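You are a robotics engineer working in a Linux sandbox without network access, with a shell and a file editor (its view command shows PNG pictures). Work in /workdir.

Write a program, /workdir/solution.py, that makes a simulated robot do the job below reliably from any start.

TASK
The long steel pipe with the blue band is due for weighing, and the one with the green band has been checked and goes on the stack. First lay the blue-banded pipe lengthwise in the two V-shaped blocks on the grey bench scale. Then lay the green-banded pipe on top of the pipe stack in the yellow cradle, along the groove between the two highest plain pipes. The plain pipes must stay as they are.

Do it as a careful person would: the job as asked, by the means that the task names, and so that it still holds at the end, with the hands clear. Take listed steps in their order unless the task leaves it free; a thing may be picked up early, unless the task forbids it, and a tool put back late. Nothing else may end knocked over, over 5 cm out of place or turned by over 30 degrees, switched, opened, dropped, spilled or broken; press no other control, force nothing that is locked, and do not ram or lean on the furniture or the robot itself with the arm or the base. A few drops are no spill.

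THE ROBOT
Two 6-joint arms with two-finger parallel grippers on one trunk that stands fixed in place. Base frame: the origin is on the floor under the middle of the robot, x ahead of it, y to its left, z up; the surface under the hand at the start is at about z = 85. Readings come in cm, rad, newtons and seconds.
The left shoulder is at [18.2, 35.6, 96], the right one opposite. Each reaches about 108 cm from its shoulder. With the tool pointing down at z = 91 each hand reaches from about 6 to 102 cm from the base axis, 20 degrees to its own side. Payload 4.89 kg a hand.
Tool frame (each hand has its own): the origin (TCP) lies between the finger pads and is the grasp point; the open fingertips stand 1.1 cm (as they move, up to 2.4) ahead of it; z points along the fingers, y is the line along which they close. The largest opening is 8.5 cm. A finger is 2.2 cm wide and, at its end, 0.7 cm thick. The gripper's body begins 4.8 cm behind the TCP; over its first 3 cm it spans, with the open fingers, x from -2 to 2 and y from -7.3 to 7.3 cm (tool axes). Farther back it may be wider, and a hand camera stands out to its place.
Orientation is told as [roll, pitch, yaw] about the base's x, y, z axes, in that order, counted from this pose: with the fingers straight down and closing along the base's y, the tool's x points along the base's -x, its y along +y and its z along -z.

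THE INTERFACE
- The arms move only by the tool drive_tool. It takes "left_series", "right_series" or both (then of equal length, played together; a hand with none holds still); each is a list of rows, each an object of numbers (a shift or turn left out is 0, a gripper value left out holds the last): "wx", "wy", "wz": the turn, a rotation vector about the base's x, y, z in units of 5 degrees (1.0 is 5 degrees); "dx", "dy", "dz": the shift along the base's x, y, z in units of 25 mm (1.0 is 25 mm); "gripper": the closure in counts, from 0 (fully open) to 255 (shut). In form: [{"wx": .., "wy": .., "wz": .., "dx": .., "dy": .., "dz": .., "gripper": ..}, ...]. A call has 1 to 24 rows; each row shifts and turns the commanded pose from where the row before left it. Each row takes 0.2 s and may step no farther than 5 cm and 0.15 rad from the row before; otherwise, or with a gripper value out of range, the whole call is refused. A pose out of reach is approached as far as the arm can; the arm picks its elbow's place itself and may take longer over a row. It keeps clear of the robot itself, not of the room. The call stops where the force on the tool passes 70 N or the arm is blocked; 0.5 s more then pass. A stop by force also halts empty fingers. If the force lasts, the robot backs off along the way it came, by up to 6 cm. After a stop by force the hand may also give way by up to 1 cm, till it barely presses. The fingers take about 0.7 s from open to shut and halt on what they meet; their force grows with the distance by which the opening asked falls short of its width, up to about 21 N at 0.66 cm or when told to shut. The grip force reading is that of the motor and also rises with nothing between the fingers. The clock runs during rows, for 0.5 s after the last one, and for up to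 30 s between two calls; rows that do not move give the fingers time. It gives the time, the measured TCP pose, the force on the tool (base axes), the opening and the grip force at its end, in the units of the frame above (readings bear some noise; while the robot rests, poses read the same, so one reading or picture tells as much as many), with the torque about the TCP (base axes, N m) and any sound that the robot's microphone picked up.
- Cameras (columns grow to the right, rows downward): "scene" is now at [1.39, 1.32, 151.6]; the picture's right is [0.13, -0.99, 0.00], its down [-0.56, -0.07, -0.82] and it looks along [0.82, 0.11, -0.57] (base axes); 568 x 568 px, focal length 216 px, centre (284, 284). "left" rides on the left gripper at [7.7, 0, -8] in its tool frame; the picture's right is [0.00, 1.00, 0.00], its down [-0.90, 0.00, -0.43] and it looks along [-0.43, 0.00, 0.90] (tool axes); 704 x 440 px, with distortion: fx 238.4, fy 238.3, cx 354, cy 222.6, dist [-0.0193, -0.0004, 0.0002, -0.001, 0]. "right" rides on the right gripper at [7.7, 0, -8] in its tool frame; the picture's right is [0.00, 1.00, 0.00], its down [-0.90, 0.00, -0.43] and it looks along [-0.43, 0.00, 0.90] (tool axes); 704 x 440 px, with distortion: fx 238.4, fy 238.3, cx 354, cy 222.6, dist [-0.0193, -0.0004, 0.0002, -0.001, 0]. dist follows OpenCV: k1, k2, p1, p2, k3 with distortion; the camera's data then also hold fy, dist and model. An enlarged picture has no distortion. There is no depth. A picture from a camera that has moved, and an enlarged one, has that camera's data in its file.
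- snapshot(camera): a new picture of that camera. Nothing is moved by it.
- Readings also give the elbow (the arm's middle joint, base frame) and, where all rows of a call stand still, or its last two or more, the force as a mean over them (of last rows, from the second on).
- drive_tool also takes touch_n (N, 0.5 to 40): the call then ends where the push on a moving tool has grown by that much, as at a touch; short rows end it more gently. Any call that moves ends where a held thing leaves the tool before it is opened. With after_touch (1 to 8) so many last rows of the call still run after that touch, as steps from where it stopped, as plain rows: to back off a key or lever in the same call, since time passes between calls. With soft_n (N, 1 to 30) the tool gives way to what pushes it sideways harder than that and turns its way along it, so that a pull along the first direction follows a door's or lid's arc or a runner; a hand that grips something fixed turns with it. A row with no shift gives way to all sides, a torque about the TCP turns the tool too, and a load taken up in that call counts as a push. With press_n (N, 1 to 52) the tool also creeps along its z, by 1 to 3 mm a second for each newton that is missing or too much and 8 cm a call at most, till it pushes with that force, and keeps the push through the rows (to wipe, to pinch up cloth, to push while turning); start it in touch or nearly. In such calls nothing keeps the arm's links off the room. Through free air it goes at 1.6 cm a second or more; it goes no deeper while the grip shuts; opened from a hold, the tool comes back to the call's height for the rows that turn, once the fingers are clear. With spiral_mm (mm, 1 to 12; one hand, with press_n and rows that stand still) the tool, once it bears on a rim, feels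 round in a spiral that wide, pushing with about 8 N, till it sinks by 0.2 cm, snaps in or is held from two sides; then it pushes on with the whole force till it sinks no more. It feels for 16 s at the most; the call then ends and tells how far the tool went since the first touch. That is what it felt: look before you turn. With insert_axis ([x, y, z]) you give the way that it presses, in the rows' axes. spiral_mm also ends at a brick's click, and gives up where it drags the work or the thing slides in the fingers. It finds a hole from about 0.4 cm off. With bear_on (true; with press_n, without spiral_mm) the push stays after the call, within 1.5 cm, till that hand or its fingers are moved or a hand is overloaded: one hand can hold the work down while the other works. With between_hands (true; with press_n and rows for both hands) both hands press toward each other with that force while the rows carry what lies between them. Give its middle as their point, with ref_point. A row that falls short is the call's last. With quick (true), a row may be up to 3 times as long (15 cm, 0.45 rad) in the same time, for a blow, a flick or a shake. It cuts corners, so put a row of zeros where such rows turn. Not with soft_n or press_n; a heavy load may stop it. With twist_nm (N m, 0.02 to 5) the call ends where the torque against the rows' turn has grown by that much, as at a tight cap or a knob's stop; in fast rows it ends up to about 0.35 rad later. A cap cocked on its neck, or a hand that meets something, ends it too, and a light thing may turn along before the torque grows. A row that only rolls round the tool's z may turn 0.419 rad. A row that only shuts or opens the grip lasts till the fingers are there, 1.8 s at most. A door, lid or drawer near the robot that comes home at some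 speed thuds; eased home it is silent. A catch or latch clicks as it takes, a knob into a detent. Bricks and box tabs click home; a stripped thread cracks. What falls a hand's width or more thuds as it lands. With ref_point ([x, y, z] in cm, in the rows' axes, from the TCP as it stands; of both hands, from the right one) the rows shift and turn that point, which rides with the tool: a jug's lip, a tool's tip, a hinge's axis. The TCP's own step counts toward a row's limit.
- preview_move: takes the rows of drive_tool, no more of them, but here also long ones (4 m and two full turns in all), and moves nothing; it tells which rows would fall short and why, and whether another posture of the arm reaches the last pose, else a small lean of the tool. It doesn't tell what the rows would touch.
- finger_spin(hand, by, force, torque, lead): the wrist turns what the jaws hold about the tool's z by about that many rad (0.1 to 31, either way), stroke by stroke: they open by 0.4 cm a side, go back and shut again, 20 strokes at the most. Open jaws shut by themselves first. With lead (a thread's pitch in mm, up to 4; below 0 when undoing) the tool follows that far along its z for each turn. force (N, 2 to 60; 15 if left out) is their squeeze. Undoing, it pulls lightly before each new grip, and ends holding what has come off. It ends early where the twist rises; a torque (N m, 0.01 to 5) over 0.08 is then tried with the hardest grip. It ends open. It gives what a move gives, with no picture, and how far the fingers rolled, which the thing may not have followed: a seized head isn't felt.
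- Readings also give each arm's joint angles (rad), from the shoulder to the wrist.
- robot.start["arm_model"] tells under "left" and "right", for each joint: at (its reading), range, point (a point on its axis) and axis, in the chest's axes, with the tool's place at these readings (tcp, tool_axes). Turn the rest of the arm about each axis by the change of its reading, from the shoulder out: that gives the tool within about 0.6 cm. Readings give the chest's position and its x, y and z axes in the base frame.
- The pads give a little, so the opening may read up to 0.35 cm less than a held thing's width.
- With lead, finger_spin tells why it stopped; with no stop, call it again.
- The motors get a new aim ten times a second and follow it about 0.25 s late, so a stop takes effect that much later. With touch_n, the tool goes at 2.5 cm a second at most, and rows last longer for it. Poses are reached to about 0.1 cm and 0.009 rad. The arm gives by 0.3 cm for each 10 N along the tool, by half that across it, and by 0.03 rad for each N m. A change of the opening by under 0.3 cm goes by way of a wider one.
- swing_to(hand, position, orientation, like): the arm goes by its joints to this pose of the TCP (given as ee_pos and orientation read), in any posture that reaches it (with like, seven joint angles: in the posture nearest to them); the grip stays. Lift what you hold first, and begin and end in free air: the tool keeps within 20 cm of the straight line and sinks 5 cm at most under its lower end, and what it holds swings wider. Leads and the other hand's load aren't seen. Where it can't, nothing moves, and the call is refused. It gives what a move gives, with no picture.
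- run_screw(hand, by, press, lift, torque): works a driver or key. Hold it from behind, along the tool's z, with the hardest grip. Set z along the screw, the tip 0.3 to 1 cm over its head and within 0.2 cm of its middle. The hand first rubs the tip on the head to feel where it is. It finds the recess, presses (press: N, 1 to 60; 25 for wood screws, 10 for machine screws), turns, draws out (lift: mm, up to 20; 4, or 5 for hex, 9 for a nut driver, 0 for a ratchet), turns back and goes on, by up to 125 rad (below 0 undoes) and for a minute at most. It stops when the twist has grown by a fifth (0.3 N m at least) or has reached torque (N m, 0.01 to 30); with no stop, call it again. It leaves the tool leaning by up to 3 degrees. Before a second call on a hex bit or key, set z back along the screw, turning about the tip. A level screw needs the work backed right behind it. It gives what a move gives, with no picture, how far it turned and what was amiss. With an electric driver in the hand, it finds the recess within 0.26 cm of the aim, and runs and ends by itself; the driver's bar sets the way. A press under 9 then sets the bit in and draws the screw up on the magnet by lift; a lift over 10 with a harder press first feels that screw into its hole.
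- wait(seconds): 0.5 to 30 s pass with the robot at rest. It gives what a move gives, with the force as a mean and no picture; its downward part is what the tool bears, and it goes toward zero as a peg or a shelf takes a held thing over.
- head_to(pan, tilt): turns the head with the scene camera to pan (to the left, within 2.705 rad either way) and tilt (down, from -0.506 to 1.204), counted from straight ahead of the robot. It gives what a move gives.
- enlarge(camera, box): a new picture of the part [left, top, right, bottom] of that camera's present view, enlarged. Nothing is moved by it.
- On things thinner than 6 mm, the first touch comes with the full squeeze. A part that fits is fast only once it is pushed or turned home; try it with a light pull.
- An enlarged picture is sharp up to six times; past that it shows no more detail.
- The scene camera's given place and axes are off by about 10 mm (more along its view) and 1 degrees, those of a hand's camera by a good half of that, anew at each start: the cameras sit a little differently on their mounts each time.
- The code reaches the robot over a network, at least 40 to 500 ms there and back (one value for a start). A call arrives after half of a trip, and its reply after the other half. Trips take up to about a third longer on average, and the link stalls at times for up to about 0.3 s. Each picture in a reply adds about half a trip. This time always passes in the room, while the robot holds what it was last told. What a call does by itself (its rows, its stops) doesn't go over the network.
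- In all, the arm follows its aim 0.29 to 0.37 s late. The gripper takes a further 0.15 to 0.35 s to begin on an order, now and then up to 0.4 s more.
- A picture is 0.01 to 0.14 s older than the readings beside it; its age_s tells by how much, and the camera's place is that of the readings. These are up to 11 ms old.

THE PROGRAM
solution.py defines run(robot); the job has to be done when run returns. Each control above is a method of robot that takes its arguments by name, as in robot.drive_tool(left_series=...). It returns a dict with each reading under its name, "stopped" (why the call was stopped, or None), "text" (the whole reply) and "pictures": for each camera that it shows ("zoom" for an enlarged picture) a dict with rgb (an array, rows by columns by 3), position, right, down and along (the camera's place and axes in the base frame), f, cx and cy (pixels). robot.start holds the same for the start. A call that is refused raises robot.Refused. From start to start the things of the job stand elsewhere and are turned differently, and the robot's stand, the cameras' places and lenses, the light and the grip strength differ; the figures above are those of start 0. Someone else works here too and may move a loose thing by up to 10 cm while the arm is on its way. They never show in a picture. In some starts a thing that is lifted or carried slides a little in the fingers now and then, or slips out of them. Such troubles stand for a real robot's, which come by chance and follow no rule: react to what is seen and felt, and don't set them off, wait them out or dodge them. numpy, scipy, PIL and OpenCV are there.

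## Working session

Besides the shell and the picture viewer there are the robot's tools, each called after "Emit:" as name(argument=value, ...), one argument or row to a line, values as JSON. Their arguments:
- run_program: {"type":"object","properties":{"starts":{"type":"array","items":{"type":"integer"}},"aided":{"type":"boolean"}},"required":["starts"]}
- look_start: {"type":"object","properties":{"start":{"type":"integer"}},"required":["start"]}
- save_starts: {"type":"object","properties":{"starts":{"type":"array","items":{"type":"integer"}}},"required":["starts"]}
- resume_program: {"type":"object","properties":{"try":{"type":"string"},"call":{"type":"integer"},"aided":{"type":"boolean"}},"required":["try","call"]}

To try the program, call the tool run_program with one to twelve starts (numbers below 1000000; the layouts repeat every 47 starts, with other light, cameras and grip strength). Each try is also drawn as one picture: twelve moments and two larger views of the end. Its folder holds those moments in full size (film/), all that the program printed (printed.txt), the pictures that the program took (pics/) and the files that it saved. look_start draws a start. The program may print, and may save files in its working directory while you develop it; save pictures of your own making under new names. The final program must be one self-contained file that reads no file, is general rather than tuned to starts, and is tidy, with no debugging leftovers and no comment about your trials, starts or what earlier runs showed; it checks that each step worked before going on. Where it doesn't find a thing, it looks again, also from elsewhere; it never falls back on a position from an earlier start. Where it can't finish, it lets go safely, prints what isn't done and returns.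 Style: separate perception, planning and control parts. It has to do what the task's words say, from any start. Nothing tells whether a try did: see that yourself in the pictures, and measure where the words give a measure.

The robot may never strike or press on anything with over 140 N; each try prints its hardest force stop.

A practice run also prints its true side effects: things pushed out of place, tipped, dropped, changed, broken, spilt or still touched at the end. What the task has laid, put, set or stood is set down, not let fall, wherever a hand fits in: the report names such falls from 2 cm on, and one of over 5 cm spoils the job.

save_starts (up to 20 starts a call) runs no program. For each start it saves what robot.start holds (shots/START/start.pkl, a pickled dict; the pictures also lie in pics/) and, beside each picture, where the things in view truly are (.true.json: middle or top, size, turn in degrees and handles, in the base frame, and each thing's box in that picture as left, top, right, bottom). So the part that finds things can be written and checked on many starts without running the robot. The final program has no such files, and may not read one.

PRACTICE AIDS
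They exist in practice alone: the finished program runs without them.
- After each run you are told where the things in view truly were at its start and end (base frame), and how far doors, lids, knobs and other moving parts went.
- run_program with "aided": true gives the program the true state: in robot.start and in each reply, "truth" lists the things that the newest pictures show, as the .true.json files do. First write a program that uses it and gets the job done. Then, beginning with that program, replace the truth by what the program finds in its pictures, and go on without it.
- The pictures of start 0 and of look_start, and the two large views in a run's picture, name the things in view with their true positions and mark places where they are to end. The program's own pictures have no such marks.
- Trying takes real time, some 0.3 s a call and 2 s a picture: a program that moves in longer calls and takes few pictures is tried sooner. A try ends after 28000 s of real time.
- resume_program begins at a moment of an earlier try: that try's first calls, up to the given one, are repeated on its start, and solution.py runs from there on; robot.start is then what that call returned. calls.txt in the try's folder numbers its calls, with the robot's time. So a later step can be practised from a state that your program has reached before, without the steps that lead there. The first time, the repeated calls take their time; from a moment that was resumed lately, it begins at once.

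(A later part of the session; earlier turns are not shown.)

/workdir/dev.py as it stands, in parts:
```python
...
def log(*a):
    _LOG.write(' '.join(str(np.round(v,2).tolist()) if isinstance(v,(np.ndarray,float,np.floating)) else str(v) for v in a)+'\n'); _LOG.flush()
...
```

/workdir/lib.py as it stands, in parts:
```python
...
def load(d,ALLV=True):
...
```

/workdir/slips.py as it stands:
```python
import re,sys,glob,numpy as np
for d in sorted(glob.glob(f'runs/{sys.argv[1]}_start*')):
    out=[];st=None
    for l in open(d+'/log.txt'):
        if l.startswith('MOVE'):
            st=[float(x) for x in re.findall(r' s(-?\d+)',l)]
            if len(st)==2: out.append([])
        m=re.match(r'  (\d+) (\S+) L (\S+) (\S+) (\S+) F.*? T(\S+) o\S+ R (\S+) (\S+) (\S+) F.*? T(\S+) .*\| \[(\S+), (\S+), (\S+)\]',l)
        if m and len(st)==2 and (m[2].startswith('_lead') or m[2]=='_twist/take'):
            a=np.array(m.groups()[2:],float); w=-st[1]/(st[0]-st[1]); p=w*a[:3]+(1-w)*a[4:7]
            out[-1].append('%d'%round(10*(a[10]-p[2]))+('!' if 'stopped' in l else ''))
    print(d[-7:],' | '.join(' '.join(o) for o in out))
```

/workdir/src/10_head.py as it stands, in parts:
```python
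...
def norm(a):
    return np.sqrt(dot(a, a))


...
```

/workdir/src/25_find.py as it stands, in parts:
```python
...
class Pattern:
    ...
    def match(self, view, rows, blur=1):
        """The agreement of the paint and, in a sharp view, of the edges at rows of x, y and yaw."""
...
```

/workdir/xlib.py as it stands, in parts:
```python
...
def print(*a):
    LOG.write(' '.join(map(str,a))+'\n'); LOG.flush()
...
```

```bash
cd /workdir; for n in 43 1; do grep "^MOVE.* r s\|_lead/carry\|_twist/t\|_tighten\|_meet\|_lead/lay" runs/019_start$n/log.txt | cut -c1-150 | sed -n '5,40p'; echo; done
```

```text
  121 _meet/carry L 78.4 45.7 117.3 F[4, 3, -34] T2.6 o8.46 R 47.7 46.4 117.5 F[-4, -3, -11] T-2.5 o8.58 | [66.7, 45.7, 117.9]  
  126 _lead/carry L 72.2 29.7 107.2 F[0, 3, -36] T2.7 o8.46 R 43.2 20.3 107.5 F[1, -4, -11] T-2.3 o8.58 | [61.1, 26.0, 107.3]  
  130 _lead/carry L 65.2 13.3 96.8 F[-4, 2, -36] T2.9 o8.54 R 40.5 -4.8 97.1 F[3, -2, -12] T-2.2 o8.58 | [55.7, 6.3, 96.4]  
  135 _lead/carry L 46.0 19.1 92.3 F[-3, -2, -33] T2.7 o8.54 R 44.4 -11.5 92.2 F[3, 2, -12] T-1.9 o8.58 | [45.5, 7.2, 91.8]  
  137 _twist/_tighten L 46.0 19.1 92.3 F[-1, -3, -38] T3.1 o8.54 R 44.3 -11.5 92.3 F[2, 2, -9] T-2.8 o8.58 | [45.5, 7.3, 91.8]  
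  138 _meet/carry L 46.1 19.0 91.7 F[-2, -1, -37] T3.3 o8.54 R 44.3 -11.5 91.7 F[2, 4, -11] T-2.5 o8.58 | [45.5, 7.2, 91.2]  
  140 _lead/lay L 46.1 19.0 90.0 F[-2, -1, -36] T3.0 o8.54 R 44.3 -11.5 90.0 F[1, 1, -11] T-2.7 o8.58 | [45.6, 7.2, 89.5]  
MOVE blue f0.00 u5.2 l s19 l0 p-2 f1 t1 r s-12 l-6 p0 f1 t0 goal [74.56, -45.83, 96.1, 180.88, 0.0, 38.16] z [88.27, 91.27, 99.99, 100.16, 96.1]
  217 _twist/take L 46.9 27.1 87.8 F[-5, 8, 0] T-2.2 o8.48 R 45.0 -4.7 87.8 F[-1, -1, 0] T3.1 o8.48 | [45.6, 7.3, 88.8]  
  219 _lead/carry L 46.8 27.0 90.8 F[-1, 3, -19] T-2.0 o8.48 R 45.0 -4.8 90.7 F[2, -4, -29] T2.6 o8.52 | [45.6, 7.3, 91.6]  
  221 _twist/_tighten L 46.8 27.1 90.9 F[-1, 3, -19] T-2.6 o8.52 R 45.0 -4.8 90.8 F[0, -2, -28] T2.9 o8.52 | [45.6, 7.3, 91.7]  
  224 _lead/carry L 36.5 11.0 95.0 F[-2, 2, -19] T-2.4 o8.52 R 46.6 -19.3 95.1 F[2, -3, -27] T2.8 o8.52 | [42.8, -7.8, 95.9]  
  228 _lead/carry L 26.9 -7.6 99.0 F[-9, 5, -17] T-1.3 o8.52 R 47.8 -32.2 99.3 F[9, -5, -31] T2.4 o8.52 | [40.0, -22.9, 99.7]  
  230 _twist/_tighten L 27.0 -7.5 98.9 F[-6, 5, -18] T-2.6 o8.57 R 47.8 -32.2 99.3 F[7, -5, -29] T3.1 o8.52 | [40.0, -22.9, 99.7]  
  234 _lead/carry L 39.0 -26.3 98.9 F[-14, 2, -17] T-1.7 o8.57 R 68.6 -39.6 99.2 F[13, -3, -29] T2.7 o8.52 | [57.6, -34.6, 99.4]  
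  235 _twist/_tighten L 39.1 -26.2 98.7 F[-13, 3, -18] T-2.7 o8.57 R 68.6 -39.7 99.2 F[13, -5, -29] T3.0 o8.52 | [57.6, -34.7, 99.4]  
  240 _lead/carry L 54.8 -46.6 98.7 F[-9, -2, -17] T-2.4 o8.60 R 87.1 -45.9 99.0 F[9, 2, -30] T2.9 o8.61 | [75.3, -46.2, 99.0]  
  241 _meet/carry L 54.8 -46.6 99.5 F[-11, -1, -18] T-2.5 o8.60 R 87.1 -46.0 99.5 F[11, 1, -29] T2.7 o8.61 | [75.2, -46.3, 99.6]  
  243 _lead/lay L 54.8 -46.6 97.2 F[-10, -1, -17] T-2.5 o8.60 R 87.1 -46.0 97.3 F[10, 1, -30] T2.8 o8.61 | [75.3, -46.3, 97.4]  
MOVE blue f0.00 u0.0 r s-0 l-0 p0 f0 t0 goal [79.16, -45.74, 96.1, 0.56, 0.0, 0.0] z [96.1, 96.1]
  303 _twist/take R 75.0 -46.2 95.3 F[-3, -6, 0] T3.2 o8.27 | [75.5, -46.2, 96.2]  
MOVE green f0.00 u4.4 l s10 l26 p-3 f1 t1 r s-6 l-5 p-3 f1 t0 goal [46.17, 15.57, 88.8, 91.37, 0.0, -3.25] z [94.25, 106.18, 94.98, 92.33, 88.8]
  375 _twist/take L 75.4 -20.4 93.6 F[0, -5, 0] T-3.7 o8.37 R 91.3 -19.9 93.5 F[4, 5, -1] T3.6 o8.41 | [84.8, -20.0, 94.4]  
  381 _lead/carry L 69.5 -13.1 105.2 F[-4, 1, -33] T-3.1 o8.43 R 85.5 -12.9 105.8 F[4, -1, -15] T2.6 o8.55 | [79.0, -12.9, 105.6]  
  384 _lead/carry L 61.9 -0.4 100.0 F[3, 1, -27] T-2.5 o8.56 R 76.7 -6.4 100.0 F[-2, -1, -19] T2.1 o8.55 | [70.7, -4.0, 99.8]  
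  386 _twist/_tighten L 61.9 -0.5 99.9 F[2, -1, -27] T-3.0 o8.56 R 76.7 -6.4 100.0 F[-2, 2, -20] T2.8 o8.55 | [70.6, -4.0, 99.8]  
  389 _lead/carry L 55.6 11.5 94.4 F[2, -2, -28] T-2.8 o8.57 R 67.1 0.5 94.4 F[-2, 2, -18] T2.7 o8.55 | [62.4, 5.0, 94.2]  
  393 _lead/carry L 45.8 25.1 91.8 F[3, -3, -28] T-3.0 o8.57 R 46.4 9.2 91.9 F[-3, 2, -19] T2.4 o8.55 | [46.2, 15.7, 91.7]  
  395 _lead/lay L 45.8 25.2 90.1 F[3, -3, -28] T-2.8 o8.57 R 46.4 9.3 90.2 F[-1, 3, -19] T2.4 o8.55 | [46.2, 15.8, 89.9]  
MOVE green f0.34 u10.8 l s12 l-19 p0 f0 t1 r s-19 l13 p-3 f0 t0 goal [64.73, 49.93, 110.9, 0.71, 0.0, 32.62] z [88.18, 91.18, 111.67, 113.9, 110.9]
  474 _twist/take L 46.3 27.6 87.9 F[-2, 0, 0] T-2.7 o8.49 R 47.1 -3.4 87.9 F[-4, 0, 1] T2.6 o8.49 | [46.5, 15.8, 88.8]  
  477 _lead/carry L 46.4 27.6 91.0 F[0, -1, -21] T-4.2 o8.58 R 47.3 -3.4 91.0 F[0, 1, -27] T4.1 o8.58 | [46.6, 15.9, 91.9]  
  481 _lead/carry L 64.1 24.0 110.8 F[3, 0, -22] T-3.7 o8.64 R 41.6 2.6 110.9 F[-4, -2, -25] T3.9 o8.60 | [55.7, 15.8, 111.5]  
  486 _lead/carry L 71.1 37.4 112.0 F[5, -1, -24] T-3.4 o8.64 R 42.2 26.0 111.9 F[-5, 1, -23] T3.4 o8.60 | [60.3, 32.9, 112.5]  
  490 _lead/carry L 76.5 50.2 113.0 F[3, -4, -25] T-3.2 o8.64 R 45.5 50.3 112.9 F[-3, 2, -22] T3.2 o8.66 | [64.8, 50.1, 113.4]  
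  491 _meet/carry L 76.5 50.2 113.2 F[4, -2, -26] T-3.2 o8.64 R 45.5 50.2 113.4 F[-3, 2, -22] T3.2 o8.66 | [64.8, 50.0, 113.7]  

  128 _lead/carry L 72.4 24.8 106.2 F[4, -1, -26] T-2.7 o8.57 R 43.4 15.9 106.3 F[-5, 0, -20] T2.7 o8.57 | [62.0, 21.4, 107.1]  
  132 _lead/carry L 65.6 8.4 96.2 F[2, -1, -26] T-2.7 o8.62 R 40.6 -8.9 96.2 F[-2, 0, -20] T2.7 o8.57 | [56.6, 2.0, 96.7]  
  137 _lead/carry L 46.7 14.2 91.6 F[5, -1, -26] T-4.0 o8.63 R 44.6 -16.1 91.8 F[-4, 1, -22] T2.9 o8.60 | [46.0, 3.2, 92.2]  
  139 _lead/lay L 46.8 14.2 89.9 F[4, 1, -26] T-3.9 o8.63 R 44.6 -16.1 90.1 F[-4, 0, -20] T2.8 o8.60 | [46.1, 3.3, 90.5]  
MOVE blue f0.00 u2.9 l s13 l9 p-1 f1 t1 r s-11 l-4 p0 f1 t0 goal [61.46, -44.71, 93.07, 176.9, -11.31, 16.37] z [89.27, 92.31, 94.36, 99.08, 93.07]
  229 _twist/take L 47.0 16.2 87.9 F[-1, -2, -2] T-2.8 o8.56 R 45.6 -8.4 87.9 F[-4, -2, 0] T2.6 o8.48 | [46.3, 3.1, 88.8]  
  231 _lead/carry L 47.1 16.2 91.1 F[-1, -3, -25] T-2.4 o8.61 R 45.7 -8.4 91.0 F[0, 2, -22] T2.4 o8.52 | [46.4, 3.1, 92.0]  
  235 _lead/carry L 35.0 1.3 91.8 F[-1, 0, -26] T-2.8 o8.61 R 43.3 -22.0 92.9 F[2, -1, -22] T2.8 o8.55 | [39.5, -11.1, 93.3]  
  239 _lead/carry L 23.7 -15.6 92.3 F[-1, -3, -24] T-2.6 o8.61 R 40.1 -34.0 94.8 F[0, 2, -22] T2.9 o8.63 | [32.5, -25.2, 94.1]  
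  243 _lead/carry L 35.2 -29.6 94.0 F[-2, -4, -25] T-2.3 o8.61 R 57.3 -40.2 97.7 F[1, 2, -21] T2.7 o8.63 | [47.0, -35.0, 96.5]  
  247 _lead/carry L 48.7 -44.3 95.6 F[0, -2, -25] T-2.3 o8.61 R 73.0 -45.6 100.5 F[0, 3, -21] T2.8 o8.63 | [61.5, -44.8, 98.6]  
  249 _lead/lay L 48.8 -44.3 91.5 F[0, -4, -24] T-2.2 o8.61 R 73.0 -45.6 96.4 F[-1, 3, -23] T2.8 o8.63 | [61.5, -44.8, 94.6]  
MOVE blue f0.00 u0.0 r s-18 l0 p0 f0 t0 goal [88.34, -45.55, 96.1, 0.34, 0.0, 0.0] z [93.49, 94.94, 96.18, 96.1, 96.1]
  306 _twist/take R 44.5 -43.4 88.5 F[-1, -6, 0] T2.9 o8.22 | [61.6, -44.5, 93.1]  
MOVE green f0.00 u4.7 l s9 l37 p-3 f1 t1 r s-6 l7 p-3 f1 t0 goal [45.03, 10.73, 88.8, -270.57, 0.0, -14.14] z [94.34, 107.14, 92.94, 92.33, 88.8]
  394 _twist/take L 75.5 -25.6 93.6 F[2, -7, 0] T-3.4 o8.42 R 90.1 -25.1 93.5 F[-1, 2, 0] T3.3 o8.48 | [84.8, -25.0, 94.4]  
  399 _lead/carry L 70.0 -21.6 105.6 F[0, -4, -22] T-2.1 o8.44 R 84.8 -21.0 106.1 F[0, 6, -26] T2.6 o8.52 | [79.4, -21.0, 106.7]  
  400 _twist/_tighten L 70.0 -21.6 105.6 F[1, -6, -22] T-2.7 o8.44 R 84.7 -21.1 106.2 F[-2, 6, -25] T3.2 o8.52 | [79.4, -21.0, 106.7]  
  402 _meet/carry L 69.9 -21.7 106.4 F[-2, -4, -25] T-2.9 o8.44 R 84.7 -21.3 106.8 F[2, 5, -20] T2.9 o8.58 | [79.3, -21.2, 107.3]  
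  406 _lead/carry L 61.7 -7.2 100.0 F[-2, -2, -32] T-3.0 o8.52 R 75.5 -12.6 100.0 F[2, 1, -15] T2.7 o8.58 | [70.5, -10.4, 100.6]  
  409 _lead/carry L 54.6 6.8 93.0 F[1, -3, -32] T-3.0 o8.60 R 65.3 -3.5 92.8 F[-1, 3, -15] T2.5 o8.58 | [61.6, 0.4, 93.5]  
  414 _lead/carry L 44.8 19.4 92.5 F[3, -1, -26] T-2.8 o8.60 R 45.0 4.6 92.2 F[-3, 1, -20] T2.2 o8.58 | [44.9, 9.9, 92.8]  
  415 _twist/_tighten L 44.7 19.4 92.4 F[0, 1, -26] T-2.8 o8.60 R 44.9 4.6 92.2 F[0, 0, -20] T2.7 o8.58 | [44.9, 10.0, 92.7]  
  417 _meet/carry L 44.9 19.4 91.8 F[1, -2, -24] T-2.9 o8.60 R 45.1 4.6 91.6 F[0, 4, -22] T2.7 o8.58 | [45.1, 9.9, 92.1]  
  419 _lead/lay L 44.9 19.4 90.0 F[1, -5, -27] T-3.1 o8.60 R 45.1 4.5 89.9 F[-1, 4, -21] T2.7 o8.58 | [45.0, 9.9, 90.4]  
MOVE green f0.00 u7.9 l s8 l-9 p-2 f0 t0 r s-19 l29 p-2 f0 t1 goal [72.19, 45.32, 110.9, -0.5, 0.0, 17.4] z [89.33, 92.33, 111.14, 114.03, 110.9]
  478 _twist/take L 44.5 18.6 87.9 F[-4, 1, -3] T3.2 o8.47 R 43.8 -8.4 88.3 F[-1, 13, 6] T-3.8 o8.32 | [44.2, 10.0, 88.8]  
  480 _lead/carry L 44.3 18.5 90.6 F[0, -8, -40] T2.7 o8.52 R 43.7 -8.7 90.8 F[1, 6, -6] T-3.0 o8.43 | [44.1, 9.8, 91.5]  
  482 _meet/carry L 44.6 18.6 91.0 F[0, -7, -37] T2.8 o8.52 R 44.1 -8.6 91.3 F[-1, 8, -9] T-2.8 o8.50 | [44.5, 9.8, 91.9]  
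  485 _lead/carry L 55.3 18.6 100.8 F[-3, -4, -36] T2.6 o8.57 R 42.8 -5.7 100.9 F[5, 5, -10] T-2.5 o8.52 | [51.3, 10.7, 101.3]  
  488 _lead/carry L 65.1 17.4 110.3 F[-8, -1, -35] T2.6 o8.57 R 43.3 0.9 110.5 F[10, 1, -12] T-1.9 o8.53 | [58.1, 12.0, 110.4]  
  489 _twist/_tighten L 65.1 17.4 110.3 F[-7, -2, -37] T2.9 o8.57 R 43.2 1.0 110.6 F[6, 1, -10] T-2.5 o8.53 | [58.0, 12.0, 110.4]  
  493 _lead/carry L 73.3 31.6 111.6 F[-5, 1, -36] T2.8 o8.57 R 47.2 23.2 111.8 F[5, -1, -11] T-2.7 o8.53 | [64.9, 28.7, 111.6]  
  498 _lead/carry L 80.8 45.5 113.1 F[-2, 3, -36] T2.9 o8.60 R 53.3 46.1 113.0 F[2, -5, -10] T-2.7 o8.53 | [71.8, 45.5, 113.1]  
  499 _meet/carry L 80.8 45.4 113.3 F[-4, 4, -36] T2.8 o8.60 R 53.4 46.1 113.5 F[4, -3, -11] T-2.5 o8.53 | [71.8, 45.5, 113.4]  
  501 _lead/lay L 80.8 45.4 111.9 F[-3, 4, -34] T2.9 o8.60 R 53.4 46.0 112.2 F[2, -4, -12] T-2.4 o8.53 | [71.9, 45.5, 112.0]  
```

```bash
cd /workdir; ls runs | tr '\n' ' '; python3 slips.py 017; grep -B7 -A1 "left the tool\|passed its limit" runs/017_start0/log.txt | cut -c1-220 | head -24
```

```text
002_start1 005_start0 006_start0 007_start0 007_start2 007_start3 007_start5 007_start6 007_start7 008_start0 009_start3 010_start3 011_start32 012_start0 013_start0 013_start3 014_start32 014_start47 015_start0 015_start46 016_start10 016_start14 016_start16 016_start19 016_start31 016_start4 016_start40 016_start8 017_start0 018_start0 019_start1 019_start10 019_start16 019_start19 019_start23 019_start24 019_start27 019_start32 019_start4 019_start43 019_start6 019_start9 _start0 5 1 -2 -2 -2 -3 -3 | 10 6 6 0 -64! | 8 7 5 3 3 | 9 7 8 -1 1 -6 -5 -6 | 9 7 7 6 6 3 2 | 8 8 7 5 5 5 5
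  245 _twist/_tighten L 46.1 28.5 87.9 F[-2, 1, 0] T-1.3 o8.56 R 43.9 3.0 87.9 F[-2, 0, 1] T1.4 o8.54 | [44.4, 9.2, 88.8]  
  247 _twist/_tighten L 46.1 28.6 87.9 F[1, -2, 0] T-2.3 o8.59 R 43.9 3.0 88.0 F[-1, 0, 0] T2.4 o8.57 | [44.4, 9.2, 88.8]  
  253 _lead/carry L 46.2 28.6 103.2 F[-1, -3, -11] T-2.0 o8.64 R 44.1 3.0 103.1 F[1, 2, -36] T2.3 o8.57 | [44.6, 9.2, 103.7]  
  254 _lead/carry L 46.1 28.6 103.4 F[-1, -1, -11] T-2.1 o8.64 R 44.0 3.0 103.3 F[1, 3, -36] T2.2 o8.57 | [44.5, 9.2, 103.9]  
  256 _twist/_tighten L 46.2 28.7 103.5 F[3, 0, -12] T-3.7 o8.64 R 43.9 3.0 103.3 F[-5, 1, -34] T2.9 o8.57 | [44.4, 9.2, 103.9]  
  260 _lead/carry L 45.8 15.9 109.6 F[3, 3, -12] T-4.1 o8.67 R 54.0 -8.5 109.8 F[-4, -2, -34] T2.9 o8.63 | [52.0, -2.7, 109.8]  
  262 _meet/carry L 45.9 15.9 110.0 F[3, 0, -13] T-4.0 o8.67 R 53.9 -8.5 109.9 F[-3, 0, -33] T3.0 o8.63 | [52.0, -2.7, 110.0]  
  264 _lead/carry L 46.0 12.7 110.5 F[12, 1, -37] T-1.4 o8.62 R 56.2 -10.7 113.2 F[-2, 0, 2] T-0.0 o7.34 | [52.3, -5.4, 106.2] stopped in row 6 (right hand): the force on the tool passed its limit  
  266 settle L 45.9 12.6 111.6 F[0, 0, 0] T0.0 o4.62 R 56.2 -10.9 111.5 F[0, 0, 0] T-0.0 o0.00 | [52.0, -4.6, 96.2] stopped in row 3 (left hand): the held thing left the tool; the comman 
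  268 _twist/leave L 45.9 12.6 111.6 F[0, 0, 0] T0.0 o0.01 R 56.1 -11.0 111.6 F[0, -1, 0] T0.0 o0.00 | [52.0, -4.6, 96.2]  
```

```bash
cd /workdir; cat > moved.py <<'E'
import pickle,glob,numpy as np,sys,re
for d in sorted(glob.glob(f'runs/{sys.argv[1]}_start*')):
    last={}; busy=[(float(m[1])) for l in open(d+'/log.txt') for m in [re.match(r'  (\d+) leave',l)] if m]; lt={}
    for f in sorted(glob.glob(d+'/view*.pkl')):
        h,p,s,T,t=pickle.load(open(f,'rb'))
        for k,v in T.items():
            c=np.array(v.get('centre',v.get('top')))
            if k in last and np.linalg.norm(c-last[k])>0.8 and k not in('thing','steel pipe','red end cap','pipe sample ring') and 'drawer' not in k and not('marked' in k and any(lt[k]<b<t+1 for b in busy)): print(d[-7:],f[-7:],k,last[k],c)
            last[k]=c; lt[k]=t
E
python3 moved.py 019 | head -20; python3 moved.py 017
```

```text
(no output)
```

```bash
cd /workdir; python3 - <<E
import json,glob,numpy as np
for n in range(47):
    T={}
    for f in glob.glob(f'shots/{n}/pics/*.true.json')+glob.glob(f'shots/{n}/*.true.json'):
        d=json.load(open(f)); d=d if isinstance(d,list) else d.get('things',d)
        for t in d: T[t['name']]=t
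    g=T.get('gauge anvil',{}).get('centre'); s=T.get('scale cradle',{}).get('top'); b=T.get('degreaser spray'); st=T.get('pipe stack top',{}).get('top') or T.get('blue-marked steel pipe',{}).get('centre')
    o=np.array([round(st[0]),st[1]-70])
    gr=T.get('green-marked steel pipe')
    print(n,o.astype(int).tolist(),'sc',s and (np.array(s[:2])-o).round(1).tolist(),T.get('scale cradle',{}).get('yaw'),'b',b and ((np.array(b['centre'][:2])-o).round(1).tolist(),b['yaw']),'g',gr and ((np.array(gr['centre'])-[*o,0]).round().astype(int).tolist(),int(gr['yaw'])))
E
```

```text
0 [76, -20] sc [-2.0, -17.2] -90.0 b None g ([4, 0, 94], -90)
1 [81, -25] sc [7.5, -20.5] -90.0 b None g ([4, 0, 94], -90)
2 [76, -25] sc [4.4, -20.5] -90.0 b None g ([3, 0, 94], 90)
3 [76, -25] sc [-14.3, -20.5] -90.0 b None g ([4, 0, 94], -90)
4 [76, -30] sc [-2.0, -27.7] -90.0 b None g ([-2, 3, 90], 169)
5 [81, -25] sc [8.4, -20.5] -90.0 b None g ([0, 0, 94], -90)
6 [76, -30] sc [13.1, -20.5] -90.0 b None g ([4, 0, 94], -90)
7 [81, -25] sc [-16.5, -20.5] -90.0 b None g ([3, 0, 94], -90)
8 [76, -25] sc [7.1, -20.5] -90.0 b None g ([0, 0, 94], 90)
9 [76, -30] sc [14.8, -20.6] -90.0 b None g ([4, -4, 93], -105)
10 [76, -30] sc [5.3, -20.5] -90.0 b None g ([-17, 5, 94], 56)
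11 [76, -25] sc [-12.1, -20.5] -90.0 b None g ([4, 0, 94], -90)
12 [76, -30] sc [-13.7, -20.5] -90.0 b None g ([4, 0, 94], -90)
13 [81, -25] sc [-2.0, -27.5] -90.0 b None g ([-2, 1, 90], -20)
14 [76, -30] sc [-12.3, -20.9] -90.0 b None g ([3, -4, 93], 116)
15 [76, -25] sc [11.4, -20.5] -90.0 b None g ([4, 0, 94], -90)
16 [76, -30] sc [10.2, -20.5] -90.0 b None g ([2, 2, 95], 97)
17 [76, -30] sc [6.6, -20.5] -90.0 b None g ([4, 0, 94], -90)
18 [81, -25] sc [-19.0, -20.5] -90.0 b None g ([3, 0, 94], 90)
19 [76, -25] sc [-21.6, -20.5] -90.0 b None g ([-4, 0, 90], 31)
20 [76, -25] sc [10.8, -20.5] -90.0 b None g ([4, 0, 94], -90)
21 [81, -30] sc [-13.6, -20.5] -90.0 b None g ([4, 0, 94], -90)
22 [76, -25] sc [-11.0, -20.5] -90.0 b None g ([0, 0, 94], 90)
23 [76, -25] sc [14.9, -20.5] -90.0 b None g ([4, 0, 94], -90)
24 [76, -30] sc [-18.2, -20.5] -90.0 b None g ([4, -4, 93], -98)
25 [76, -25] sc [-10.2, -20.5] -90.0 b None g ([4, 0, 94], -90)
26 [76, -25] sc [10.6, -20.5] -90.0 b None g ([4, 0, 94], -90)
27 [76, -30] sc [2.2, -20.5] -90.0 b None g ([2, 0, 94], 90)
28 [76, -25] sc [2.0, -20.5] -90.0 b None g ([3, -2, 96], 95)
29 [76, -30] sc [2.5, -20.5] -90.0 b None g ([4, 0, 94], -90)
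30 [76, -25] sc [-2.0, -25.0] -90.0 b None g ([4, -4, 93], -110)
31 [76, -25] sc [-21.3, -20.5] -90.0 b None g ([-4, -2, 91], -171)
32 [76, -20] sc [-21.3, -20.5] -90.0 b None g ([4, 0, 94], -90)
33 [76, -20] sc [-2.0, -29.0] -90.0 b None g ([0, 0, 94], -90)
34 [81, -25] sc [-19.2, -20.5] -90.0 b None g ([4, 0, 94], -90)
35 [76, -25] sc [-2.0, -24.7] -90.0 b None g ([0, 2, 95], 100)
36 [76, -25] sc [3.5, -20.5] -90.0 b None g ([1, 0, 94], -90)
37 [76, -30] sc [5.2, -20.5] -90.0 b None g ([4, 0, 94], -90)
38 [76, -20] sc [11.5, -20.5] -90.0 b None g ([2, 0, 94], 90)
39 [81, -30] sc [2.0, -20.5] -90.0 b None g ([4, 0, 94], -90)
40 [76, -30] sc [-19.6, -21.6] -93.0 b None g ([4, -15, 89], -108)
41 [76, -25] sc [3.2, -20.5] -90.0 b None g ([4, 0, 94], -90)
42 [81, -25] sc [3.0, -20.5] -90.0 b None g ([4, 0, 94], -90)
43 [81, -20] sc [-2.0, -26.2] -90.0 b None g ([4, 0, 94], -90)
44 [76, -25] sc [14.0, -20.5] -90.0 b None g ([1, 0, 94], -90)
45 [76, -25] sc [-2.0, -16.0] -90.0 b None g ([4, 0, 94], -90)
46 [81, -30] sc [12.9, -20.6] -90.0 b None g ([2, -4, 93], 39)
```

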